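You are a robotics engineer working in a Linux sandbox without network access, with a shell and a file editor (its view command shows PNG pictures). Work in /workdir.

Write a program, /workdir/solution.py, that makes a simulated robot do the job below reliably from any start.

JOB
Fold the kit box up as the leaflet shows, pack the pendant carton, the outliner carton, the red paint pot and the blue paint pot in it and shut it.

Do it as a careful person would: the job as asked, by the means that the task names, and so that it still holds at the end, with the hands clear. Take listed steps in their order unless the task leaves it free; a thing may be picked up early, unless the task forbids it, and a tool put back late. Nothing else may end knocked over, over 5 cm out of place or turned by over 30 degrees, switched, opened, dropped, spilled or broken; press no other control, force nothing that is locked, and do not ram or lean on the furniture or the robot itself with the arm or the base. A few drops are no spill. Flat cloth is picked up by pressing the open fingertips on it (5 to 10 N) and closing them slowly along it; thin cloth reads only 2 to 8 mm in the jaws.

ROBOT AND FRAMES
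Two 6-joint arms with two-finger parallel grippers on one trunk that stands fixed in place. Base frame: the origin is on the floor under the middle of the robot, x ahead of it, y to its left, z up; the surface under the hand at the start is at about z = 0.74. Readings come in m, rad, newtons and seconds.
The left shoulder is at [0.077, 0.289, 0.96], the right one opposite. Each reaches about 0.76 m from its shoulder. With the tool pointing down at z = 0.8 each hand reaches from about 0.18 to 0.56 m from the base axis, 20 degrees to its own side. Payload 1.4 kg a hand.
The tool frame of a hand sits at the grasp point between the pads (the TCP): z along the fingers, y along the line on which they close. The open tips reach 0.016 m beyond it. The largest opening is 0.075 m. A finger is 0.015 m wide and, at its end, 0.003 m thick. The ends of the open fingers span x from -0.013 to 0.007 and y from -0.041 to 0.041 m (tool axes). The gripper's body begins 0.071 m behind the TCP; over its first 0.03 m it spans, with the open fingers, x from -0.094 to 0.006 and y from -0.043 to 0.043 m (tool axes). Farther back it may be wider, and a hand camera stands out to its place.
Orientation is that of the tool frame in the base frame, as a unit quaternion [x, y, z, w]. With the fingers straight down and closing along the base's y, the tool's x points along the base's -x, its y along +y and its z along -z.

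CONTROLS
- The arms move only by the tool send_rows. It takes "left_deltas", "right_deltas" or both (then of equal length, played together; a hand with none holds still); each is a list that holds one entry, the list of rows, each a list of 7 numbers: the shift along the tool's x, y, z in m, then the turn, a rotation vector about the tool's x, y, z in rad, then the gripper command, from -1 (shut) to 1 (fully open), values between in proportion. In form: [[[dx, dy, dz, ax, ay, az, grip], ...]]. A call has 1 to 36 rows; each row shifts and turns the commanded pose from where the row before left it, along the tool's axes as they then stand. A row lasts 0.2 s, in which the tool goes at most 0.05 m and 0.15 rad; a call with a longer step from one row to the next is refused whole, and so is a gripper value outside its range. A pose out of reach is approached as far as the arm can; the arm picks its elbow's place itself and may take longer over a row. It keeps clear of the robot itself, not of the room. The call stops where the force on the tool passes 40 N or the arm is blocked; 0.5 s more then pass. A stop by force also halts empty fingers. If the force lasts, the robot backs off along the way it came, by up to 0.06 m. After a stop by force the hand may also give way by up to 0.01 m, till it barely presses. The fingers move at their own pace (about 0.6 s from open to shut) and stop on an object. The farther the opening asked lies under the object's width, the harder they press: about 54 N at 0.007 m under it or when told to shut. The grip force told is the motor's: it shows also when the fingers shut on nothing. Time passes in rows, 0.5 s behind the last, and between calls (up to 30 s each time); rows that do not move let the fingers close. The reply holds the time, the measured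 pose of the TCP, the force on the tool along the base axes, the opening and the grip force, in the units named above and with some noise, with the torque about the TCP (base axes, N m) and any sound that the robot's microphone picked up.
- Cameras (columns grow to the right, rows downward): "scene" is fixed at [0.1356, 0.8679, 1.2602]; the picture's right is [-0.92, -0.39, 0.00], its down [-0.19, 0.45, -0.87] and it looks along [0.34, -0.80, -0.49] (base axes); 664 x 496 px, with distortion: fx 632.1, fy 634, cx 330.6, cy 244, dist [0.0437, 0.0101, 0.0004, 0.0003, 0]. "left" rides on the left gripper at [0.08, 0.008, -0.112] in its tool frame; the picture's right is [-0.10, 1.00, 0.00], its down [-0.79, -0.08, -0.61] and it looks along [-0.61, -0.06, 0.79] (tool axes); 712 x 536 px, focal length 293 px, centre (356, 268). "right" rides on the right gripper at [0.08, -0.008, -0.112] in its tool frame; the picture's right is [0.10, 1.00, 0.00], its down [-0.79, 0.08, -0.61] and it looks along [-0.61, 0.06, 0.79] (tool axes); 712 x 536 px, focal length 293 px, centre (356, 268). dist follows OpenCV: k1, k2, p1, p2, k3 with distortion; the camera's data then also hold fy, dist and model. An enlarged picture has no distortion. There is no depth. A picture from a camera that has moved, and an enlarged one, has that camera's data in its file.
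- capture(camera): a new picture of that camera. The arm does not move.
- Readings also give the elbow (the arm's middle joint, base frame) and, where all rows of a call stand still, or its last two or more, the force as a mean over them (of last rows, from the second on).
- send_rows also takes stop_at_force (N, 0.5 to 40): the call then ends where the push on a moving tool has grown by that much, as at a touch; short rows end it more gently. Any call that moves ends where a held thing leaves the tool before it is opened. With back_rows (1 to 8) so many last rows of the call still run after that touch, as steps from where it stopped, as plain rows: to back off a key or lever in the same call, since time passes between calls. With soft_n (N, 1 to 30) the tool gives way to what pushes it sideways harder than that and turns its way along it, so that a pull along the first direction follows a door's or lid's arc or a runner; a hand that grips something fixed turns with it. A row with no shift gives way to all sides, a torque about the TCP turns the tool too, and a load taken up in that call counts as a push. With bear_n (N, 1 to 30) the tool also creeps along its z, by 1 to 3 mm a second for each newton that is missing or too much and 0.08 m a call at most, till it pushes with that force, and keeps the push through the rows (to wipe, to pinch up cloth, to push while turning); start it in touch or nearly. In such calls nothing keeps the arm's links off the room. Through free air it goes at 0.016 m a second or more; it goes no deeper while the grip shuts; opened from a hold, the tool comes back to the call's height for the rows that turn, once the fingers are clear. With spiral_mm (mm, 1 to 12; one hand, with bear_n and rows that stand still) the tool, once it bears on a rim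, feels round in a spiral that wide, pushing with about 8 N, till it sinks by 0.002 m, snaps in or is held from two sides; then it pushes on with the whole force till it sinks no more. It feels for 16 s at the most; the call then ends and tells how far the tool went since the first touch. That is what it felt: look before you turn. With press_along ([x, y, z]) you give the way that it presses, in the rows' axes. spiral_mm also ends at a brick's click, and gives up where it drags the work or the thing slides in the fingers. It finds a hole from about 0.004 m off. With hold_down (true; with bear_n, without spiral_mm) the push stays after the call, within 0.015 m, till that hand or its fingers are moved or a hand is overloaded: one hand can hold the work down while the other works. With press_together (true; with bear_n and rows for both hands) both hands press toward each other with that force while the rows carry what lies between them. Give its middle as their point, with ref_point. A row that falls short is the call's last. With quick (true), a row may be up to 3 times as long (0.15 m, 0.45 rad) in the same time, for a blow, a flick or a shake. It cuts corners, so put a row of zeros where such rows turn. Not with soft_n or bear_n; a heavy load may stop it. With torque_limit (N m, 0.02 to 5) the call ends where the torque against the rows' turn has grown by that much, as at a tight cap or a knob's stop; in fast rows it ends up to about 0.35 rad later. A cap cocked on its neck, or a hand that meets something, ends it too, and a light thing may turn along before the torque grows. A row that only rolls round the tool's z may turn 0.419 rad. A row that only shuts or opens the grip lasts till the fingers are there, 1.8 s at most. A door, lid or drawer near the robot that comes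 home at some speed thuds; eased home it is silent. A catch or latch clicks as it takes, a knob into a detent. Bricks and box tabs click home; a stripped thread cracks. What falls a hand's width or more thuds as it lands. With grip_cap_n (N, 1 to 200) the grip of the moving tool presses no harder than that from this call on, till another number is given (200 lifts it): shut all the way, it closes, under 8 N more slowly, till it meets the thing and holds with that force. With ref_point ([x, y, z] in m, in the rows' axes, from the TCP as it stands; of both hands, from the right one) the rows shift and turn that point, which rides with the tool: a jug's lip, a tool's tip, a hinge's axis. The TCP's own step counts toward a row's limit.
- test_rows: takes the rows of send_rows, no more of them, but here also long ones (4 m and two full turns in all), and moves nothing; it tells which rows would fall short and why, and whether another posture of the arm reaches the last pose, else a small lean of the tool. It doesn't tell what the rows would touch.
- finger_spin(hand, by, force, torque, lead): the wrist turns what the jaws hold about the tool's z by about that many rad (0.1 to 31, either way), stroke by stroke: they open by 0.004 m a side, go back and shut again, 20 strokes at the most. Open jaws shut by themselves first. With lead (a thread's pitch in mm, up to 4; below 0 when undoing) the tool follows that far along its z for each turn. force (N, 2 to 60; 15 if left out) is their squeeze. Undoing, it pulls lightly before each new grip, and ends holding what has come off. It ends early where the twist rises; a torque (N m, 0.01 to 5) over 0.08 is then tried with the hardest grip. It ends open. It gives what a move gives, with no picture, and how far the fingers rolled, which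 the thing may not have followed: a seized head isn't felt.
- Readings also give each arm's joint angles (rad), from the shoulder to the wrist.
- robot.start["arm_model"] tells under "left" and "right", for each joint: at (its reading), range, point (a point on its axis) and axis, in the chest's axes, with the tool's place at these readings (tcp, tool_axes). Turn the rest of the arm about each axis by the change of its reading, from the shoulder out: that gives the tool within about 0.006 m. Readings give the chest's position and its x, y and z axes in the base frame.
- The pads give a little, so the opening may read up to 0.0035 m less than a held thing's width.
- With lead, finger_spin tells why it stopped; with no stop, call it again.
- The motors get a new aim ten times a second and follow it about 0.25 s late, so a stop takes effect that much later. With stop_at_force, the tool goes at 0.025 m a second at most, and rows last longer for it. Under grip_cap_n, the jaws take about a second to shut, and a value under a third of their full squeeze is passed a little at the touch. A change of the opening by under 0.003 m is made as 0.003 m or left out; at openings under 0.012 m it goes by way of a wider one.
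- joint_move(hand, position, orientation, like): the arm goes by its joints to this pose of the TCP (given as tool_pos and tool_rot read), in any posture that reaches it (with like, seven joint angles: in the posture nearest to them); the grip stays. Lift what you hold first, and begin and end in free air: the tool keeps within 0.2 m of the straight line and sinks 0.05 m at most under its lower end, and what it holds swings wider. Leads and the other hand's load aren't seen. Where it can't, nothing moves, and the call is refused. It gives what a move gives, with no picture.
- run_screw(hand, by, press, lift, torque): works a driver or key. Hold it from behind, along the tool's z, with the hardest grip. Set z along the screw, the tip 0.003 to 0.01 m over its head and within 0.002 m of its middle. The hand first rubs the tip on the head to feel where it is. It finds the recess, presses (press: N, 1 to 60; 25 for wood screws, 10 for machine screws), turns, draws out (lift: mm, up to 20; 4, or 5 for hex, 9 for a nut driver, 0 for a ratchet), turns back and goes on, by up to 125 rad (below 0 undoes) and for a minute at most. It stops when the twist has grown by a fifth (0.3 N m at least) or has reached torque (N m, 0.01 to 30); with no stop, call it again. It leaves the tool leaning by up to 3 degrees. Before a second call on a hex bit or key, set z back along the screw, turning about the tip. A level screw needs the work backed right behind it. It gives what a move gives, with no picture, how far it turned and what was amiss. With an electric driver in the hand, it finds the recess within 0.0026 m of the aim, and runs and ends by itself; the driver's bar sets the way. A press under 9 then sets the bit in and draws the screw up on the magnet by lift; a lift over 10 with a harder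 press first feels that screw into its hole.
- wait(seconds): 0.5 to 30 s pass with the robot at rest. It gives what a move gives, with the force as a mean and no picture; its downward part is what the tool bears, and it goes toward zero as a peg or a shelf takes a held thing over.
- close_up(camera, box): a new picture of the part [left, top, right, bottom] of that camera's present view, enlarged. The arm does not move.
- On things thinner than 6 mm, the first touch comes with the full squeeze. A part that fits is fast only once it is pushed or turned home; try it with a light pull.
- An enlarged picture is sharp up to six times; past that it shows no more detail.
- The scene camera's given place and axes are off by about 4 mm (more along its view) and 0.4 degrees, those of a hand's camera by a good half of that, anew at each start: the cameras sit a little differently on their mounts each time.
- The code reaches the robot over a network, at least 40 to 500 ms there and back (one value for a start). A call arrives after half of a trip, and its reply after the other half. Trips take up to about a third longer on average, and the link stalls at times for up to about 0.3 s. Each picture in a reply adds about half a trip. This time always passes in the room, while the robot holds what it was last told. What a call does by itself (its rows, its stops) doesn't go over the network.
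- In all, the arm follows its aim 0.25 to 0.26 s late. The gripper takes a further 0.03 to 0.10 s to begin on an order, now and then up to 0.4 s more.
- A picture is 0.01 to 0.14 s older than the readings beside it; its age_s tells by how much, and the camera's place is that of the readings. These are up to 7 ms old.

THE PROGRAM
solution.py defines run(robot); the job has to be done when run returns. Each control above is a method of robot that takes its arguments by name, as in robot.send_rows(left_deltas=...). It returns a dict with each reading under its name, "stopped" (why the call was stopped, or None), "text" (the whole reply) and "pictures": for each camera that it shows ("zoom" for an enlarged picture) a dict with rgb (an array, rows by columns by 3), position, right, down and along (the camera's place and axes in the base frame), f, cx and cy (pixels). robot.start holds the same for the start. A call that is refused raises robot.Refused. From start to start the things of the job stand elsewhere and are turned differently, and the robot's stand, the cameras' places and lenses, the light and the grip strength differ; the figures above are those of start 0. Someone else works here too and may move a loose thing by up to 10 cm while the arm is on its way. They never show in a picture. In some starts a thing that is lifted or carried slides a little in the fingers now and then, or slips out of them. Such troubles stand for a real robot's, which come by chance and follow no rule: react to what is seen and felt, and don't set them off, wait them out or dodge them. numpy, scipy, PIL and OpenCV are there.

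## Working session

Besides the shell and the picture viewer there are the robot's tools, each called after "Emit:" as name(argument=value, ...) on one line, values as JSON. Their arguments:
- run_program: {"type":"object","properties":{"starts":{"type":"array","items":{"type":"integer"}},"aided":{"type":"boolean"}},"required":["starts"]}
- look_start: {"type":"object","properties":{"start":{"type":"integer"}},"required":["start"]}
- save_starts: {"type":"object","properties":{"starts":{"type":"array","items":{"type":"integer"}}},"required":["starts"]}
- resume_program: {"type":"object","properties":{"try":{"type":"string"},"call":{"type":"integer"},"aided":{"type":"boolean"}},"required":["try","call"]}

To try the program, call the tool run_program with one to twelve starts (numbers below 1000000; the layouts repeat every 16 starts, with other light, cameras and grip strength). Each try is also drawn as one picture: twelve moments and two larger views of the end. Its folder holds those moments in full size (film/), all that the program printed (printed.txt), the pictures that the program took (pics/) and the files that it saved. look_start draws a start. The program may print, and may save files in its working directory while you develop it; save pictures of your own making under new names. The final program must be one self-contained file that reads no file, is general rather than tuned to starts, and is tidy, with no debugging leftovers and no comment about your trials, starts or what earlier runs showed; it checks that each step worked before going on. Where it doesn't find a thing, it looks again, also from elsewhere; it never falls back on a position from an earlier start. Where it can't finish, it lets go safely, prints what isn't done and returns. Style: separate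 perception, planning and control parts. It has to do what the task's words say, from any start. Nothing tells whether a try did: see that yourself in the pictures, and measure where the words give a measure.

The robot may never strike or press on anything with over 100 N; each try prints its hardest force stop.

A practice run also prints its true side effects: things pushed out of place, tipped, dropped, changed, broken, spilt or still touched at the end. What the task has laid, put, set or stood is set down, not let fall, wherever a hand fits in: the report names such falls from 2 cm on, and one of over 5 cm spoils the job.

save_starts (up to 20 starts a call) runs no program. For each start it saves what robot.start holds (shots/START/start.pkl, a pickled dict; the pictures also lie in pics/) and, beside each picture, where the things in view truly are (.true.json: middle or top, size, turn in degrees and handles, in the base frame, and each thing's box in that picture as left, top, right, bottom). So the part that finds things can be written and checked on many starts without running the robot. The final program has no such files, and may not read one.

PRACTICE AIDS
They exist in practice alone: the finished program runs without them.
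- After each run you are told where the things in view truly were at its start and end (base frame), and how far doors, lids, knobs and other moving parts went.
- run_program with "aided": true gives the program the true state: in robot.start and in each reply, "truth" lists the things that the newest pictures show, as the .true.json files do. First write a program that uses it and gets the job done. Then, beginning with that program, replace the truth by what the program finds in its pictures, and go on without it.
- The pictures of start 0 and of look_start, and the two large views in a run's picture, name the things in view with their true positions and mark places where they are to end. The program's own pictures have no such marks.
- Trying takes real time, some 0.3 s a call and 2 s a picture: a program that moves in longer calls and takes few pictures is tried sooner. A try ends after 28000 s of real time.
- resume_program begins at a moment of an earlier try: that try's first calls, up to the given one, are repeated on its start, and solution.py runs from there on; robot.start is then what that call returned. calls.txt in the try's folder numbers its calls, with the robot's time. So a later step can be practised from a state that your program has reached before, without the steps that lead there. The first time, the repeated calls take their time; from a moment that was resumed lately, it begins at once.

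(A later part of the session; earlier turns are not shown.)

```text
truly, at the start (base frame, m): kit box middle [0.476, 0.111, 0.741], turned 11.0 degrees; pendant carton middle [0.465, -0.229, 0.75], turned 135.0 degrees; kit box inside top [0.475, 0.112, 0.743], turned 11.0 degrees; outliner carton middle [0.503, -0.137, 0.75], turned 15.0 degrees; red paint pot middle [0.488, -0.309, 0.752], turned -92.0 degrees; blue paint pot middle [0.64, -0.234, 0.752], turned -90.0 degrees; kit box left side middle [0.374, 0.092, 0.741], turned to -0.0 degrees (shut 90.0, open 0.0); kit box left front ear middle [0.394, -0.014, 0.741], turned to -0.0 degrees (shut 90.0, open 0.0); kit box left back ear middle [0.354, 0.197, 0.741], turned to 0.0 degrees (shut 90.0, open 0.0); kit box front wall middle [0.496, 0.004, 0.741], turned to -0.0 degrees (shut 90.0, open 0.0); kit box back wall middle [0.455, 0.217, 0.741], turned to -0.0 degrees (shut 90.0, open 0.0); kit box wall top middle [0.501, -0.025, 0.741], turned to -0.0 degrees (shut 90.0, open 0.0); kit box left lid wing middle [0.345, 0.304, 0.741], turned to 0.0 degrees (shut 90.0, open 0.0); kit box inner wall middle [0.507, -0.054, 0.741], turned to -0.0 degrees (shut 90.0, open 0.0); kit box lid middle [0.436, 0.318, 0.741], turned to 0.0 degrees (shut 90.0, open 0.0); kit box right side middle [0.577, 0.13, 0.741], turned to -0.0 degrees (shut 90.0, open 0.0)
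truly, at the end (base frame, m): kit box middle [0.368, 0.015, 0.741], turned -1.0 degrees; kit box back wall middle [0.37, 0.098, 0.768], turned to 87.8 degrees (shut 90.0, open 0.0); kit box wall top middle [0.366, -0.063, 0.795], turned to 88.5 degrees (shut 90.0, open 0.0); kit box front wall middle [0.366, -0.067, 0.768], turned to 89.5 degrees (shut 90.0, open 0.0); kit box inner wall middle [0.366, -0.059, 0.768], turned to 90.7 degrees (shut 90.0, open 0.0); kit box lid flap middle [0.366, -0.055, 0.766], turned to 85.1 degrees (shut 90.0, open 0.0); kit box lid middle [0.368, 0.022, 0.791], turned to 94.7 degrees (shut 90.0, open 0.0); kit box left lid wing middle [0.298, 0.022, 0.771], turned to 94.2 degrees (shut 90.0, open 0.0); kit box left side middle [0.291, 0.017, 0.768], turned to 89.7 degrees (shut 90.0, open 0.0); kit box right side middle [0.445, 0.013, 0.768], turned to 89.7 degrees (shut 90.0, open 0.0)
truly, parts that move: kit box left side turns from 90 (shut) to 0 (open) degrees: -0 at the start, -0 to 136.3 on the way, 89.7 at the end; kit box left front ear turns from 90 (shut) to 0 (open) degrees: -0 at the start, -3.5 to 152.9 on the way, 89.6 at the end; kit box left back ear turns from 90 (shut) to 0 (open) degrees: 0 at the start, -3.5 to 154.3 on the way, 89.5 at the end; kit box front wall turns from 90 (shut) to 0 (open) degrees: -0 at the start, -0.3 to 92.2 on the way, 89.5 at the end; kit box back wall turns from 90 (shut) to 0 (open) degrees: -0 at the start, -1.4 to 90.5 on the way, 87.8 at the end; kit box wall top turns from 90 (shut) to 0 (open) degrees: -0 at the start, -1.4 to 90.8 on the way, 88.5 at the end; kit box left lid wing turns from 90 (shut) to 0 (open) degrees: 0 at the start, 0 to 158.6 on the way, 94.2 at the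 end; kit box inner wall turns from 90 (shut) to 0 (open) degrees: -0 at the start, -0.1 to 123.9 on the way, 90.7 at the end
Trying again: the right arm did not get through: row 2 (row 2: the arm would meet the other arm; short by 0.01 m and 0.0 rad)
The box is folded, packed and shut.

start 68: the program ran to its end; ended at 2298 s after 993 calls; force stops 0; side effects: none; picture: runs/076_start68/film.png
truly, at the start (base frame, m): kit box middle [0.327, 0.16, 0.741], turned -4.0 degrees; pendant carton middle [0.49, 0.003, 0.75], turned 132.0 degrees; kit box inside top [0.327, 0.162, 0.743], turned -4.0 degrees; outliner carton middle [0.422, -0.104, 0.75], turned 100.0 degrees; red paint pot middle [0.301, -0.139, 0.752], turned -104.0 degrees; blue paint pot middle [0.543, -0.153, 0.752], turned 22.0 degrees; kit box front wall middle [0.321, 0.052, 0.741], turned to -0.0 degrees (shut 90.0, open 0.0); kit box left side middle [0.224, 0.167, 0.741], turned to -0.0 degrees (shut 90.0, open 0.0); kit box wall top middle [0.319, 0.022, 0.741], turned to -0.0 degrees (shut 90.0, open 0.0); kit box left front ear middle [0.218, 0.059, 0.741], turned to -0.0 degrees (shut 90.0, open 0.0); kit box right side middle [0.43, 0.154, 0.741], turned to -0.0 degrees (shut 90.0, open 0.0); kit box inner wall middle [0.317, -0.007, 0.741], turned to -0.0 degrees (shut 90.0, open 0.0); kit box right front ear middle [0.423, 0.046, 0.741], turned to -0.0 degrees (shut 90.0, open 0.0); kit box back wall middle [0.334, 0.268, 0.741], turned to -0.0 degrees (shut 90.0, open 0.0); kit box left back ear middle [0.231, 0.274, 0.741], turned to 0.0 degrees (shut 90.0, open 0.0); kit box right back ear middle [0.437, 0.261, 0.741], turned to 0.0 degrees (shut 90.0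, open 0.0)
truly, at the end (base frame, m): kit box middle [0.374, 0.018, 0.741], turned 0.0 degrees; kit box left back ear middle [0.328, 0.097, 0.768], turned to 89.5 degrees (shut 90.0, open 0.0); kit box back wall middle [0.375, 0.1, 0.768], turned to 87.8 degrees (shut 90.0, open 0.0); kit box wall top middle [0.374, -0.061, 0.795], turned to 88.6 degrees (shut 90.0, open 0.0); kit box front wall middle [0.374, -0.064, 0.768], turned to 89.5 degrees (shut 90.0, open 0.0); kit box inner wall middle [0.374, -0.057, 0.768], turned to 90.7 degrees (shut 90.0, open 0.0); kit box lid flap middle [0.374, -0.052, 0.766], turned to 85.1 degrees (shut 90.0, open 0.0); kit box lid middle [0.374, 0.025, 0.791], turned to 94.7 degrees (shut 90.0, open 0.0); kit box left lid wing middle [0.303, 0.023, 0.771], turned to 92.9 degrees (shut 90.0, open 0.0); kit box left side middle [0.298, 0.018, 0.768], turned to 89.7 degrees (shut 90.0, open 0.0); kit box right side middle [0.451, 0.017, 0.768], turned to 89.7 degrees (shut 90.0, open 0.0)
truly, parts that move: kit box front wall turns from 90 (shut) to 0 (open) degrees: -0 at the start, -0.3 to 90.7 on the way, 89.5 at the end; kit box left side turns from 90 (shut) to 0 (open) degrees: -0 at the start, -0 to 135.5 on the way, 89.7 at the end; kit box wall top turns from 90 (shut) to 0 (open) degrees: -0 at the start, -0.1 to 91 on the way, 88.6 at the end; kit box left front ear turns from 90 (shut) to 0 (open) degrees: -0 at the start, -2.2 to 144.5 on the way, 89.6 at the end; kit box right side turns from 90 (shut) to 0 (open) degrees: -0 at the start, -0 to 135.1 on the way, 89.7 at the end; kit box inner wall turns from 90 (shut) to 0 (open) degrees: -0 at the start, -0 to 122.9 on the way, 90.7 at the end; kit box right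 front ear turns from 90 (shut) to 0 (open) degrees: -0 at the start, -1.6 to 146.4 on the way, 89.6 at the end; kit box back wall turns from 90 (shut) to 0 (open) degrees: -0 at the start, -1.7 to 90.5 on the way, 87.8 at the end
The box is folded, packed and shut.

start 69: the program ran to its end; ended at 2680 s after 1091 calls; force stops 0; side effects: none; picture: runs/076_start69/film.png
truly, at the start (base frame, m): kit box middle [0.489, 0.15, 0.741], turned 12.0 degrees; pendant carton middle [0.624, -0.257, 0.75], turned 83.0 degrees; kit box inside top [0.489, 0.151, 0.743], turned 12.0 degrees; outliner carton middle [0.482, -0.213, 0.75], turned 164.0 degrees; red paint pot middle [0.315, -0.049, 0.752], turned -123.0 degrees; blue paint pot middle [0.298, -0.151, 0.752], turned -107.0 degrees; kit box left side middle [0.388, 0.129, 0.741], turned to -0.0 degrees (shut 90.0, open 0.0); kit box left front ear middle [0.41, 0.023, 0.741], turned to -0.0 degrees (shut 90.0, open 0.0); kit box left back ear middle [0.367, 0.234, 0.741], turned to 0.0 degrees (shut 90.0, open 0.0); kit box front wall middle [0.511, 0.043, 0.741], turned to -0.0 degrees (shut 90.0, open 0.0); kit box wall top middle [0.517, 0.014, 0.741], turned to -0.0 degrees (shut 90.0, open 0.0); kit box inner wall middle [0.523, -0.015, 0.741], turned to -0.0 degrees (shut 90.0, open 0.0); kit box back wall middle [0.467, 0.256, 0.741], turned to -0.0 degrees (shut 90.0, open 0.0); kit box left lid wing middle [0.356, 0.341, 0.741], turned to 0.0 degrees (shut 90.0, open 0.0); kit box right side middle [0.59, 0.17, 0.741], turned to -0.0 degrees (shut 90.0, open 0.0); kit box right front ear middle [0.612, 0.065, 0.741], turned to -0.0 degrees (shut 90.0, open 0.0)
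truly, at the end (base frame, m): kit box middle [0.368, 0.014, 0.741], turned -1.0 degrees; kit box left back ear middle [0.323, 0.093, 0.768], turned to 91.1 degrees (shut 90.0, open 0.0); kit box back wall middle [0.37, 0.097, 0.768], turned to 87.9 degrees (shut 90.0, open 0.0); kit box wall top middle [0.366, -0.064, 0.795], turned to 80.3 degrees (shut 90.0, open 0.0); kit box front wall middle [0.366, -0.068, 0.768], turned to 89.6 degrees (shut 90.0, open 0.0); kit box inner wall middle [0.366, -0.061, 0.769], turned to 98.8 degrees (shut 90.0, open 0.0); kit box lid flap middle [0.367, -0.056, 0.766], turned to 85.3 degrees (shut 90.0, open 0.0); kit box lid middle [0.368, 0.021, 0.791], turned to 94.6 degrees (shut 90.0, open 0.0); kit box left lid wing middle [0.299, 0.02, 0.771], turned to 98.0 degrees (shut 90.0, open 0.0); kit box left side middle [0.292, 0.016, 0.768], turned to 89.8 degrees (shut 90.0, open 0.0); kit box right side middle [0.445, 0.012, 0.768], turned to 89.7 degrees (shut 90.0, open 0.0)
truly, parts that move: kit box left side turns from 90 (shut) to 0 (open) degrees: -0 at the start, -0 to 136.2 on the way, 89.8 at the end; kit box left front ear turns from 90 (shut) to 0 (open) degrees: -0 at the start, -3.4 to 162.2 on the way, 89.6 at the end; kit box left back ear turns from 90 (shut) to 0 (open) degrees: 0 at the start, -3.4 to 160.3 on the way, 91.1 at the end; kit box front wall turns from 90 (shut) to 0 (open) degrees: -0 at the start, -0.3 to 92 on the way, 89.6 at the end; kit box wall top turns from 90 (shut) to 0 (open) degrees: -0 at the start, -0.1 to 82.2 on the way, 80.3 at the end; kit box inner wall turns from 90 (shut) to 0 (open) degrees: -0 at the start, -0 to 124.6 on the way, 98.8 at the end; kit box back wall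 turns from 90 (shut) to 0 (open) degrees: -0 at the start, -1.6 to 90.5 on the way, 87.9 at the end; kit box left lid wing turns from 90 (shut) to 0 (open) degrees: 0 at the start, 0 to 163.6 on the way, 98 at the end
Trying again: the pendant carton is not in the jaws
Trying again: the blue paint pot is not where it should be
The box is folded, packed and shut.

start 70: the program ran to its end; ended at 2230 s after 892 calls; force stops 0; side effects: none; picture: runs/076_start70/film.png
truly, at the start (base frame, m): kit box middle [0.419, 0.052, 0.741], turned 30.0 degrees; pendant carton middle [0.592, -0.243, 0.75], turned -132.0 degrees; kit box inside top [0.418, 0.054, 0.743], turned 30.0 degrees; outliner carton middle [0.389, -0.195, 0.75], turned -139.0 degrees; red paint pot middle [0.241, -0.331, 0.752], turned 29.0 degrees; blue paint pot middle [0.491, -0.184, 0.752], turned -90.0 degrees; kit box left back ear middle [0.275, 0.093, 0.741], turned to 0.0 degrees (shut 90.0, open 0.0); kit box left side middle [0.329, 0.0, 0.741], turned to -0.0 degrees (shut 90.0, open 0.0); kit box back wall middle [0.364, 0.146, 0.741], turned to -0.0 degrees (shut 90.0, open 0.0); kit box left lid wing middle [0.231, 0.191, 0.741], turned to 0.0 degrees (shut 90.0, open 0.0); kit box left front ear middle [0.383, -0.093, 0.741], turned to -0.0 degrees (shut 90.0, open 0.0); kit box lid middle [0.312, 0.235, 0.741], turned to -0.0 degrees (shut 90.0, open 0.0); kit box front wall middle [0.473, -0.041, 0.741], turned to -0.0 degrees (shut 90.0, open 0.0); kit box wall top middle [0.488, -0.067, 0.741], turned to -0.0 degrees (shut 90.0, open 0.0); kit box right back ear middle [0.454, 0.197, 0.741], turned to 0.0 degrees (shut 90.0, open 0.0); kit box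 right side middle [0.508, 0.104, 0.741], turned to -0.0 degrees (shut 90.0, open 0.0)
truly, at the end (base frame, m): kit box middle [0.372, 0.018, 0.741], turned 0.0 degrees; kit box left back ear middle [0.325, 0.097, 0.768], turned to 89.5 degrees (shut 90.0, open 0.0); kit box back wall middle [0.372, 0.101, 0.768], turned to 87.8 degrees (shut 90.0, open 0.0); kit box wall top middle [0.371, -0.061, 0.795], turned to 86.6 degrees (shut 90.0, open 0.0); kit box front wall middle [0.371, -0.064, 0.768], turned to 89.5 degrees (shut 90.0, open 0.0); kit box inner wall middle [0.371, -0.057, 0.769], turned to 92.6 degrees (shut 90.0, open 0.0); kit box lid middle [0.372, 0.025, 0.791], turned to 94.7 degrees (shut 90.0, open 0.0); kit box left lid wing middle [0.301, 0.023, 0.771], turned to 94.2 degrees (shut 90.0, open 0.0); kit box left side middle [0.295, 0.018, 0.768], turned to 89.7 degrees (shut 90.0, open 0.0); kit box right side middle [0.448, 0.017, 0.768], turned to 89.7 degrees (shut 90.0, open 0.0)
truly, parts that move: kit box left back ear turns from 90 (shut) to 0 (open) degrees: 0 at the start, -12.4 to 139.4 on the way, 89.5 at the end; kit box left side turns from 90 (shut) to 0 (open) degrees: -0 at the start, -0 to 140.6 on the way, 89.7 at the end; kit box back wall turns from 90 (shut) to 0 (open) degrees: -0 at the start, -0.8 to 90.5 on the way, 87.8 at the end; kit box left lid wing turns from 90 (shut) to 0 (open) degrees: 0 at the start, 0 to 157.8 on the way, 94.2 at the end; kit box left front ear turns from 90 (shut) to 0 (open) degrees: -0 at the start, -12.4 to 146.7 on the way, 89.6 at the end; kit box lid turns from 90 (shut) to 0 (open) degrees: -0 at the start, -0.3 to 94.7 on the way, 94.7 at the end; kit box front wall turns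 from 90 (shut) to 0 (open) degrees: -0 at the start, -0.3 to 91.1 on the way, 89.5 at the end; kit box wall top turns from 90 (shut) to 0 (open) degrees: -0 at the start, -0.1 to 89.1 on the way, 86.6 at the end
The box is folded, packed and shut.

start 71: the program ran to its end; ended at 2491 s after 1054 calls; force stops 1, the hardest at 40 N; side effects: none; picture: runs/076_start71/film.png
truly, at the start (base frame, m): kit box middle [0.458, 0.154, 0.741], turned 0.0 degrees; pendant carton middle [0.467, -0.142, 0.75], turned -23.0 degrees; kit box inside top [0.458, 0.156, 0.743], turned 0.0 degrees; outliner carton middle [0.403, -0.282, 0.75], turned -3.0 degrees; red paint pot middle [0.269, 0.054, 0.752], turned 173.0 degrees; blue paint pot middle [0.321, -0.14, 0.752], turned -171.0 degrees; kit box inner wall middle [0.458, -0.013, 0.741], turned to -0.0 degrees (shut 90.0, open 0.0); kit box left front ear middle [0.355, 0.047, 0.741], turned to -0.0 degrees (shut 90.0, open 0.0); kit box left side middle [0.355, 0.154, 0.741], turned to -0.0 degrees (shut 90.0, open 0.0); kit box wall top middle [0.458, 0.016, 0.741], turned to -0.0 degrees (shut 90.0, open 0.0); kit box front wall middle [0.458, 0.046, 0.741], turned to -0.0 degrees (shut 90.0, open 0.0); kit box left back ear middle [0.355, 0.262, 0.741], turned to 0.0 degrees (shut 90.0, open 0.0); kit box right front ear middle [0.561, 0.047, 0.741], turned to -0.0 degrees (shut 90.0, open 0.0); kit box back wall middle [0.458, 0.262, 0.741], turned to -0.0 degrees (shut 90.0, open 0.0); kit box left lid wing middle [0.366, 0.369, 0.741], turned to 0.0 degrees (shut 90.0, open 0.0); kit box right side middle [0.561, 0.154, 0.741], turned to -0.0 degrees (shut 90.0, open 0.0)
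truly, at the end (base frame, m): kit box middle [0.37, 0.012, 0.741], turned -1.0 degrees; kit box back wall middle [0.371, 0.095, 0.768], turned to 87.8 degrees (shut 90.0, open 0.0); kit box wall top middle [0.368, -0.067, 0.795], turned to 88.9 degrees (shut 90.0, open 0.0); kit box front wall middle [0.368, -0.07, 0.768], turned to 89.5 degrees (shut 90.0, open 0.0); kit box inner wall middle [0.369, -0.063, 0.768], turned to 90.3 degrees (shut 90.0, open 0.0); kit box lid flap middle [0.369, -0.058, 0.766], turned to 85.1 degrees (shut 90.0, open 0.0); kit box lid middle [0.37, 0.019, 0.791], turned to 94.7 degrees (shut 90.0, open 0.0); kit box left lid wing middle [0.297, 0.018, 0.771], turned to 88.3 degrees (shut 90.0, open 0.0); kit box left side middle [0.293, 0.013, 0.768], turned to 89.7 degrees (shut 90.0, open 0.0); kit box right side middle [0.446, 0.011, 0.768], turned to 89.7 degrees (shut 90.0, open 0.0)
truly, parts that move: kit box inner wall turns from 90 (shut) to 0 (open) degrees: -0 at the start, -0.1 to 127.4 on the way, 90.3 at the end; kit box left front ear turns from 90 (shut) to 0 (open) degrees: -0 at the start, -4.3 to 161.5 on the way, 89.6 at the end; kit box left side turns from 90 (shut) to 0 (open) degrees: -0 at the start, -0 to 136.7 on the way, 89.7 at the end; kit box wall top turns from 90 (shut) to 0 (open) degrees: -0 at the start, -1.7 to 91.2 on the way, 88.9 at the end; kit box front wall turns from 90 (shut) to 0 (open) degrees: -0 at the start, -0.4 to 92.6 on the way, 89.5 at the end; kit box left back ear turns from 90 (shut) to 0 (open) degrees: 0 at the start, -4.3 to 155.7 on the way, 89.6 at the end; kit box right front ear turns from 90 (shut) to 0 (open) degrees: -0 at the start, -6.6 to 146.3 on the way, 89.6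 at the end; kit box back wall turns from 90 (shut) to 0 (open) degrees: -0 at the start, -1.5 to 90.5 on the way, 87.8 at the end
Trying again: the right arm did not get through: row 5 (row 5: the arm would meet the robot's body; short by 0.013 m and 0.0 rad)
Trying again: the right arm did not get through: stopped in row 3 (right hand): the force on the tool passed its limit at 40 N (the readings are from after the stop); the commanded pose is now the measured one
The box is folded, packed and shut.

start 72: the program ran to its end; ended at 2592 s after 1104 calls; force stops 0; side effects: none; picture: runs/076_start72/film.png
truly, at the start (base frame, m): kit box middle [0.436, 0.082, 0.741], turned 164.0 degrees; pendant carton middle [0.544, -0.275, 0.75], turned 136.0 degrees; kit box inside top [0.436, 0.08, 0.743], turned 164.0 degrees; outliner carton middle [0.332, -0.347, 0.75], turned 82.0 degrees; red paint pot middle [0.407, -0.347, 0.752], turned -13.0 degrees; blue paint pot middle [0.471, -0.435, 0.752], turned -120.0 degrees; kit box right back ear middle [0.308, 0.007, 0.741], turned to 0.0 degrees (shut 90.0, open 0.0); kit box right lid wing middle [0.288, -0.099, 0.741], turned to 0.0 degrees (shut 90.0, open 0.0); kit box right side middle [0.337, 0.11, 0.741], turned to -0.0 degrees (shut 90.0, open 0.0); kit box lid flap middle [0.351, -0.216, 0.741], turned to 0.0 degrees (shut 90.0, open 0.0); kit box back wall middle [0.407, -0.022, 0.741], turned to -0.0 degrees (shut 90.0, open 0.0); kit box lid middle [0.378, -0.121, 0.741], turned to 0.0 degrees (shut 90.0, open 0.0); kit box left lid wing middle [0.466, -0.15, 0.741], turned to 0.0 degrees (shut 90.0, open 0.0); kit box right front ear middle [0.367, 0.214, 0.741], turned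 to -0.0 degrees (shut 90.0, open 0.0); kit box left back ear middle [0.506, -0.05, 0.741], turned to 0.0 degrees (shut 90.0, open 0.0); kit box front wall middle [0.466, 0.186, 0.741], turned to -0.0 degrees (shut 90.0, open 0.0)
truly, at the end (base frame, m): kit box middle [0.383, -0.021, 0.741], turned -180.0 degrees; kit box right back ear middle [0.336, -0.099, 0.768], turned to 89.5 degrees (shut 90.0, open 0.0); kit box back wall middle [0.384, -0.103, 0.768], turned to 87.8 degrees (shut 90.0, open 0.0); kit box wall top middle [0.382, 0.058, 0.795], turned to 86.6 degrees (shut 90.0, open 0.0); kit box right front ear middle [0.335, 0.057, 0.768], turned to 89.6 degrees (shut 90.0, open 0.0); kit box front wall middle [0.382, 0.061, 0.768], turned to 89.5 degrees (shut 90.0, open 0.0); kit box inner wall middle [0.382, 0.054, 0.769], turned to 92.6 degrees (shut 90.0, open 0.0); kit box lid flap middle [0.382, 0.05, 0.766], turned to 85.1 degrees (shut 90.0, open 0.0); kit box right lid wing middle [0.312, -0.026, 0.771], turned to 93.0 degrees (shut 90.0, open 0.0); kit box lid middle [0.383, -0.028, 0.791], turned to 94.7 degrees (shut 90.0, open 0.0); kit box right side middle [0.306, -0.021, 0.768], turned to 89.7 degrees (shut 90.0, open 0.0); cream rosebud middle [0.45, 0.639, 0.806], turned -90.0 degrees; kit box left side middle [0.46, -0.02, 0.768], turned to 89.7 degrees (shut 90.0, open 0.0); red rosebud middle [0.531, 0.64, 0.806], turned -90.0 degrees; cream rosebud middle [0.45, 0.714, 0.806], turned -90.0 degrees
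truly, parts that move: kit box right back ear turns from 90 (shut) to 0 (open) degrees: 0 at the start, -3.7 to 154.9 on the way, 89.5 at the end; kit box right lid wing turns from 90 (shut) to 0 (open) degrees: 0 at the start, 0 to 156.3 on the way, 93 at the end; kit box right side turns from 90 (shut) to 0 (open) degrees: -0 at the start, -0 to 136.4 on the way, 89.7 at the end; kit box lid flap turns from 90 (shut) to 0 (open) degrees: 0 at the start, 0 to 117.9 on the way, 85.1 at the end; kit box back wall turns from 90 (shut) to 0 (open) degrees: -0 at the start, -1.3 to 90.5 on the way, 87.8 at the end; kit box lid turns from 90 (shut) to 0 (open) degrees: 0 at the start, -0.6 to 94.7 on the way, 94.7 at the end; kit box left lid wing turns from 90 (shut) to 0 (open) degrees: 0 at the start, 0 to 147.3 on the way, 88.1 at the end; kit box right front ear turns from 90 (shut) to 0 (open) degrees: -0 at the start, -3.8 to 156.3 on the way, 89.6 at the end
Trying again: the blue paint pot is not where it should be
The box is folded, packed and shut.

start 73: the program ran to its end; ended at 2700 s after 1005 calls; force stops 1, the hardest at 40 N; side effects: none; picture: runs/076_start73/film.png
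truly, at the start (base frame, m): kit box middle [0.352, 0.036, 0.741], turned 2.0 degrees; pendant carton middle [0.513, -0.124, 0.75], turned -108.0 degrees; kit box inside top [0.352, 0.038, 0.743], turned 2.0 degrees; outliner carton middle [0.46, -0.248, 0.75], turned 120.0 degrees; red paint pot middle [0.482, -0.34, 0.752], turned 46.0 degrees; blue paint pot middle [0.301, -0.224, 0.752], turned -71.0 degrees; kit box left side middle [0.249, 0.033, 0.741], turned to -0.0 degrees (shut 90.0, open 0.0); kit box left back ear middle [0.246, 0.14, 0.741], turned to 0.0 degrees (shut 90.0, open 0.0); kit box back wall middle [0.348, 0.144, 0.741], turned to -0.0 degrees (shut 90.0, open 0.0); kit box left front ear middle [0.252, -0.075, 0.741], turned to -0.0 degrees (shut 90.0, open 0.0); kit box front wall middle [0.355, -0.072, 0.741], turned to -0.0 degrees (shut 90.0, open 0.0); kit box wall top middle [0.356, -0.102, 0.741], turned to -0.0 degrees (shut 90.0, open 0.0); kit box inner wall middle [0.357, -0.132, 0.741], turned to -0.0 degrees (shut 90.0, open 0.0); kit box right side middle [0.455, 0.039, 0.741], turned to -0.0 degrees (shut 90.0, open 0.0); kit box left lid wing middle [0.253, 0.248, 0.741], turned to 0.0 degrees (shut 90.0, open 0.0); kit box right back ear middle [0.451, 0.147, 0.741], turned to 0.0 degrees (shut 90.0, open 0.0)
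truly, at the end (base frame, m): kit box middle [0.37, 0.017, 0.741], turned 0.0 degrees; kit box left back ear middle [0.323, 0.096, 0.768], turned to 89.5 degrees (shut 90.0, open 0.0); kit box back wall middle [0.371, 0.099, 0.768], turned to 87.8 degrees (shut 90.0, open 0.0); kit box wall top middle [0.37, -0.062, 0.795], turned to 88.7 degrees (shut 90.0, open 0.0); kit box front wall middle [0.37, -0.065, 0.768], turned to 89.5 degrees (shut 90.0, open 0.0); kit box inner wall middle [0.37, -0.058, 0.768], turned to 90.5 degrees (shut 90.0, open 0.0); kit box lid middle [0.37, 0.024, 0.791], turned to 94.7 degrees (shut 90.0, open 0.0); kit box left lid wing middle [0.3, 0.022, 0.771], turned to 96.4 degrees (shut 90.0, open 0.0); kit box left side middle [0.294, 0.017, 0.768], turned to 89.7 degrees (shut 90.0, open 0.0); kit box right side middle [0.447, 0.016, 0.768], turned to 89.7 degrees (shut 90.0, open 0.0)
truly, parts that move: kit box left side turns from 90 (shut) to 0 (open) degrees: -0 at the start, -0 to 137.8 on the way, 89.7 at the end; kit box left back ear turns from 90 (shut) to 0 (open) degrees: 0 at the start, -6.4 to 155.2 on the way, 89.5 at the end; kit box back wall turns from 90 (shut) to 0 (open) degrees: -0 at the start, -1.1 to 90.5 on the way, 87.8 at the end; kit box left front ear turns from 90 (shut) to 0 (open) degrees: -0 at the start, -6.4 to 156.8 on the way, 89.6 at the end; kit box front wall turns from 90 (shut) to 0 (open) degrees: -0 at the start, -0.3 to 91.5 on the way, 89.5 at the end; kit box wall top turns from 90 (shut) to 0 (open) degrees: -0 at the start, -0.1 to 90.8 on the way, 88.7 at the end; kit box inner wall turns from 90 (shut) to 0 (open) degrees: -0 at the start, -0.1 to 123.8 on the way, 90.5 at the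 end; kit box right side turns from 90 (shut) to 0 (open) degrees: -0 at the start, -0 to 140 on the way, 89.7 at the end
Trying again: the left arm did not get through: stopped in row 4 (left hand): the force on the tool passed its limit at 40 N (the readings are from after the stop); the commanded pose is now the measured one
The box is folded, packed and shut.

start 74: the program ran to its end; ended at 2536 s after 1050 calls; force stops 0; side effects: none; picture: runs/076_start74/film.png
truly, at the start (base frame, m): kit box middle [0.324, 0.196, 0.741], turned 79.0 degrees; pendant carton middle [0.501, 0.017, 0.75], turned -64.0 degrees; kit box inside top [0.322, 0.197, 0.743], turned 79.0 degrees; outliner carton middle [0.375, -0.013, 0.75], turned -2.0 degrees; red paint pot middle [0.557, 0.269, 0.752], turned -132.0 degrees; blue paint pot middle [0.252, 0.017, 0.752], turned 84.0 degrees; kit box left side middle [0.304, 0.095, 0.741], turned to -0.0 degrees (shut 90.0, open 0.0); kit box left back ear middle [0.198, 0.116, 0.741], turned to 0.0 degrees (shut 90.0, open 0.0); kit box left front ear middle [0.409, 0.074, 0.741], turned to -0.0 degrees (shut 90.0, open 0.0); kit box right side middle [0.344, 0.297, 0.741], turned to -0.0 degrees (shut 90.0, open 0.0); kit box back wall middle [0.218, 0.217, 0.741], turned to -0.0 degrees (shut 90.0, open 0.0); kit box front wall middle [0.43, 0.175, 0.741], turned to -0.0 degrees (shut 90.0, open 0.0); kit box right back ear middle [0.238, 0.318, 0.741], turned to 0.0 degrees (shut 90.0, open 0.0); kit box right front ear middle [0.449, 0.276, 0.741], turned to -0.0 degrees (shut 90.0, open 0.0); kit box wall top middle [0.459, 0.169, 0.741], turned to -0.0 degrees (shut 90.0, open 0.0); kit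 box left lid wing middle [0.095, 0.147, 0.741], turned to 0.0 degrees (shut 90.0, open 0.0)
truly, at the end (base frame, m): kit box wall top middle [0.354, -0.06, 0.795], turned to 87.1 degrees (shut 90.0, open 0.0); kit box left back ear middle [0.338, 0.102, 0.768], turned to 91.7 degrees (shut 90.0, open 0.0); kit box front wall middle [0.354, -0.063, 0.768], turned to 89.5 degrees (shut 90.0, open 0.0); kit box inner wall middle [0.355, -0.056, 0.769], turned to 92.1 degrees (shut 90.0, open 0.0); kit box back wall middle [0.385, 0.098, 0.768], turned to 88.0 degrees (shut 90.0, open 0.0); kit box lid flap middle [0.356, -0.052, 0.767], turned to 85.6 degrees (shut 90.0, open 0.0); leaflet middle [0.512, 0.565, 0.873], turned -33.0 degrees; kit box left lid wing middle [0.3, 0.035, 0.771], turned to 90.6 degrees (shut 90.0, open 0.0); kit box left side middle [0.294, 0.032, 0.768], turned to 89.8 degrees (shut 90.0, open 0.0); kit box lid middle [0.371, 0.024, 0.792], turned to 94.2 degrees (shut 90.0, open 0.0); kit box right side middle [0.445, 0.002, 0.768], turned to 89.7 degrees (shut 90.0, open 0.0)
truly, parts that move: kit box left side turns from 90 (shut) to 0 (open) degrees: -0 at the start, -0 to 136.4 on the way, 89.8 at the end; kit box left back ear turns from 90 (shut) to 0 (open) degrees: 0 at the start, -3.7 to 165.6 on the way, 91.7 at the end; kit box left front ear turns from 90 (shut) to 0 (open) degrees: -0 at the start, -3.7 to 156.8 on the way, 89.6 at the end; kit box right side turns from 90 (shut) to 0 (open) degrees: -0 at the start, -0 to 137.9 on the way, 89.7 at the end; kit box back wall turns from 90 (shut) to 0 (open) degrees: -0 at the start, -1 to 90.5 on the way, 88 at the end; kit box front wall turns from 90 (shut) to 0 (open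) degrees: -0 at the start, -0.4 to 91.8 on the way, 89.5 at the end; kit box right back ear turns from 90 (shut) to 0 (open) degrees: 0 at the start, -6.7 to 146.5 on the way, 90.1 at the end; kit box right front ear turns from 90 (shut) to 0 (open) degrees: -0 at the start, -6.8 to 146.8 on the way, 89.6 at the end
Trying again: the right arm did not get through: row 1 (row 1: the arm would meet the robot's body; short by 0.005 m and 0.017 rad)
The box is folded, packed and shut.

start 75: the program ran to its end; ended at 2287 s after 1025 calls; force stops 0; side effects: none; picture: runs/076_start75/film.png
truly, at the start (base frame, m): kit box middle [0.45, 0.18, 0.741], turned 39.0 degrees; pendant carton middle [0.583, -0.075, 0.75], turned -94.0 degrees; kit box inside top [0.449, 0.181, 0.743], turned 39.0 degrees; outliner carton middle [0.337, 0.026, 0.75], turned 131.0 degrees; red paint pot middle [0.662, -0.046, 0.752], turned 57.0 degrees; blue paint pot middle [0.471, -0.167, 0.752], turned -46.0 degrees; kit box left side middle [0.369, 0.116, 0.741], turned to -0.0 degrees (shut 90.0, open 0.0); kit box left back ear middle [0.302, 0.2, 0.741], turned to 0.0 degrees (shut 90.0, open 0.0); kit box back wall middle [0.382, 0.265, 0.741], turned to -0.0 degrees (shut 90.0, open 0.0); kit box left front ear middle [0.436, 0.032, 0.741], turned to -0.0 degrees (shut 90.0, open 0.0); kit box front wall middle [0.517, 0.096, 0.741], turned to -0.0 degrees (shut 90.0, open 0.0); kit box left lid wing middle [0.243, 0.29, 0.741], turned to 0.0 degrees (shut 90.0, open 0.0); kit box right side middle [0.53, 0.245, 0.741], turned to -0.0 degrees (shut 90.0, open 0.0); kit box lid middle [0.317, 0.345, 0.741], turned to 0.0 degrees (shut 90.0, open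 0.0); kit box wall top middle [0.536, 0.072, 0.741], turned to -0.0 degrees (shut 90.0, open 0.0); kit box right back ear middle [0.463, 0.328, 0.741], turned to 0.0 degrees (shut 90.0, open 0.0)
truly, at the end (base frame, m): kit box inside top [0.376, 0.021, 0.743], turned 0.0 degrees; kit box left back ear middle [0.329, 0.098, 0.768], turned to 89.5 degrees (shut 90.0, open 0.0); kit box back wall middle [0.376, 0.102, 0.768], turned to 87.8 degrees (shut 90.0, open 0.0); leaflet middle [0.586, 0.387, 0.873], turned -54.0 degrees; kit box wall top middle [0.375, -0.059, 0.795], turned to 88.0 degrees (shut 90.0, open 0.0); kit box front wall middle [0.375, -0.063, 0.768], turned to 89.5 degrees (shut 90.0, open 0.0); kit box inner wall middle [0.375, -0.056, 0.769], turned to 91.3 degrees (shut 90.0, open 0.0); kit box lid flap middle [0.375, -0.051, 0.766], turned to 85.1 degrees (shut 90.0, open 0.0); kit box lid middle [0.376, 0.026, 0.791], turned to 94.7 degrees (shut 90.0, open 0.0); kit box left lid wing middle [0.306, 0.024, 0.771], turned to 95.5 degrees (shut 90.0, open 0.0); kit box left side middle [0.299, 0.02, 0.768], turned to 89.7 degrees (shut 90.0, open 0.0); kit box right side middle [0.453, 0.019, 0.768], turned to 89.7 degrees (shut 90.0, open 0.0)
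truly, parts that move: kit box left side turns from 90 (shut) to 0 (open) degrees: -0 at the start, -0 to 140.2 on the way, 89.7 at the end; kit box left back ear turns from 90 (shut) to 0 (open) degrees: 0 at the start, -11.5 to 149.6 on the way, 89.5 at the end; kit box back wall turns from 90 (shut) to 0 (open) degrees: -0 at the start, -1.3 to 90.5 on the way, 87.8 at the end; kit box left front ear turns from 90 (shut) to 0 (open) degrees: -0 at the start, -11.5 to 156 on the way, 89.6 at the end; kit box front wall turns from 90 (shut) to 0 (open) degrees: -0 at the start, -0.3 to 90.8 on the way, 89.5 at the end; kit box left lid wing turns from 90 (shut) to 0 (open) degrees: 0 at the start, 0 to 159.9 on the way, 95.5 at the end; kit box right side turns from 90 (shut) to 0 (open) degrees: -0 at the start, -0 to 137.5 on the way, 89.7 at the end; kit box lid turns from 90 (shut) to 0 (open) degrees: 0 at the start, -0.6 to 94.7 on the way, 94.7 at the end
Trying again: the outliner carton is not in the jaws
The box is folded, packed and shut.
```

```bash
cd /workdir && cat t/inbox.py; python3 t/inbox.py 076; ls runs/076_start69/film | tail -4; cmp solution.py bak/076/solution.py && echo same
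```

```text
import sys,glob,cv2,numpy as np,json
out=[]
for d in sorted(glob.glob(f'/workdir/runs/{sys.argv[1]}_*')):
    P=sorted(glob.glob(d+'/pics/*.png'),key=lambda p:int(p.split('/')[-1].split('_')[0]))[-22:];best=(-1,None)
    for k,p in enumerate(P):
        im=cv2.imread(p).astype(float);b,g,r=im[...,0],im[...,1],im[...,2]
        M=[((b-r)/(b+10)>.5),((r-np.maximum(g,b))/(r+10)>.5),((g-np.maximum(r,b))/(g+30)>.2)]
        if min(m.sum() for m in M)<60: continue
        C=np.array([np.median(np.argwhere(m),0) for m in M]);s=min(m.sum() for m in M)*(np.ptp(C,axis=0).max()<170)*(1+k/10)
        if s>best[0]: best=(s,p,C.mean(0))
    if best[1] is None: out.append(np.zeros((300,300,3),np.uint8));continue
    im=cv2.getRectSubPix(cv2.imread(best[1]),(300,300),(float(best[2][1]),float(best[2][0])));cv2.putText(im,d.split('start')[-1],(4,20),0,.7,(0,255,255),2);out.append(im)
while len(out)%6: out.append(out[0]*0)
cv2.imwrite('/tmp/m.png',np.vstack([np.hstack(out[i:i+6]) for i in range(0,len(out),6)]))
08_1428s.png
09_1859s.png
10_2288s.png
11_2680s.png
same
```

View /tmp/m.png

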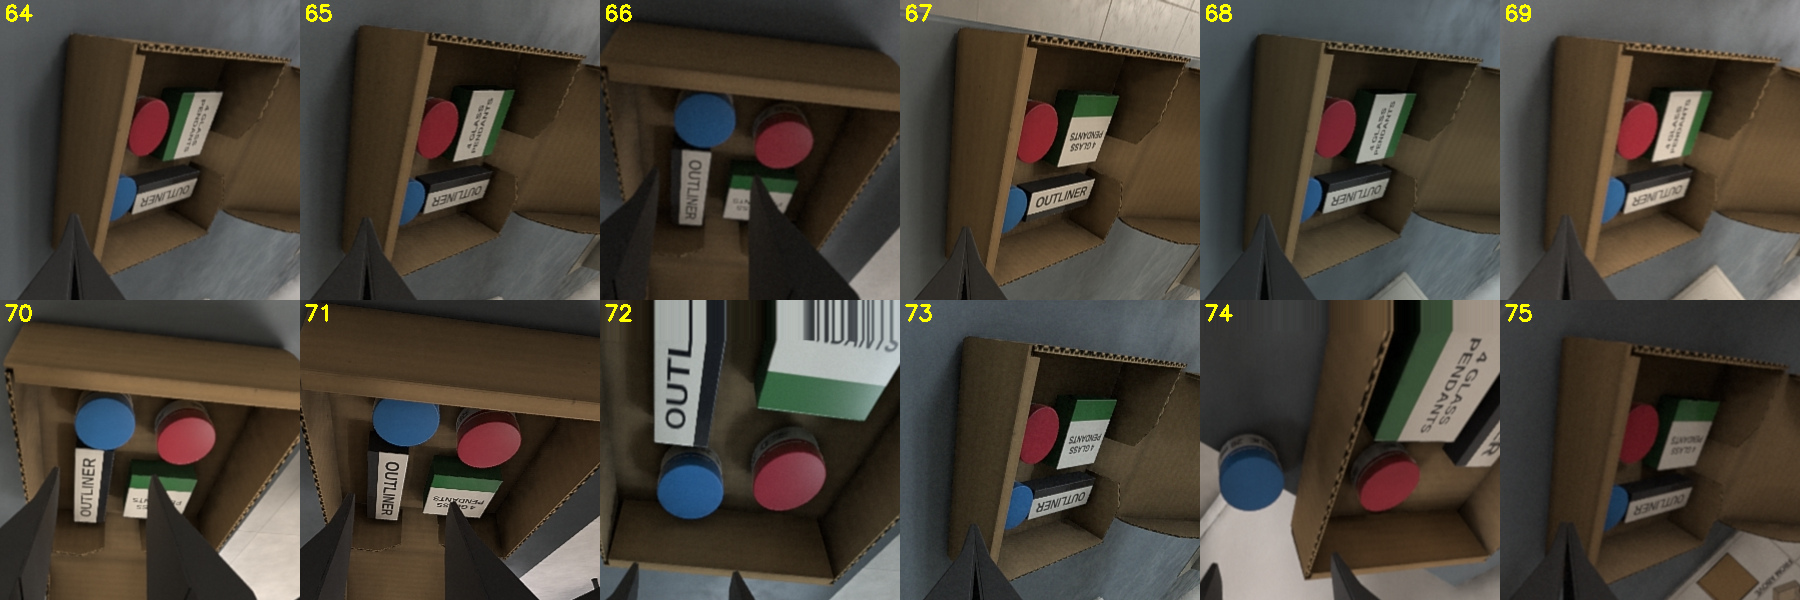

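```bash
cd /workdir && python3 - <<'E'
import glob,cv2,numpy as np
P=sorted(glob.glob('runs/076_start74/pics/*.png'),key=lambda p:int(p.split('/')[-1].split('_')[0]))[-20:-8];out=[]
for p in P:
    im=cv2.resize(cv2.imread(p)[:400],None,fx=.62,fy=.62);cv2.putText(im,p.split('/')[-1][:-4],(4,18),0,.6,(0,255,255),2);out.append(im)
cv2.imwrite('/tmp/m.png',np.vstack([np.hstack(out[i:i+4]) for i in range(0,12,4)]))
out=[]
for d in sorted(glob.glob('runs/076_*')):
    im=cv2.imread(sorted(glob.glob(d+'/film/*.png'))[-1]);im=cv2.resize(im,(480,int(480*im.shape[0]/im.shape[1])));cv2.putText(im,d[-2:],(4,40),0,.8,(0,255,255),2);out.append(im)
cv2.imwrite('/tmp/n.png',np.vstack([np.hstack(out[i:i+4]) for i in range(0,12,4)]))
E
```

```text
(no output)
```

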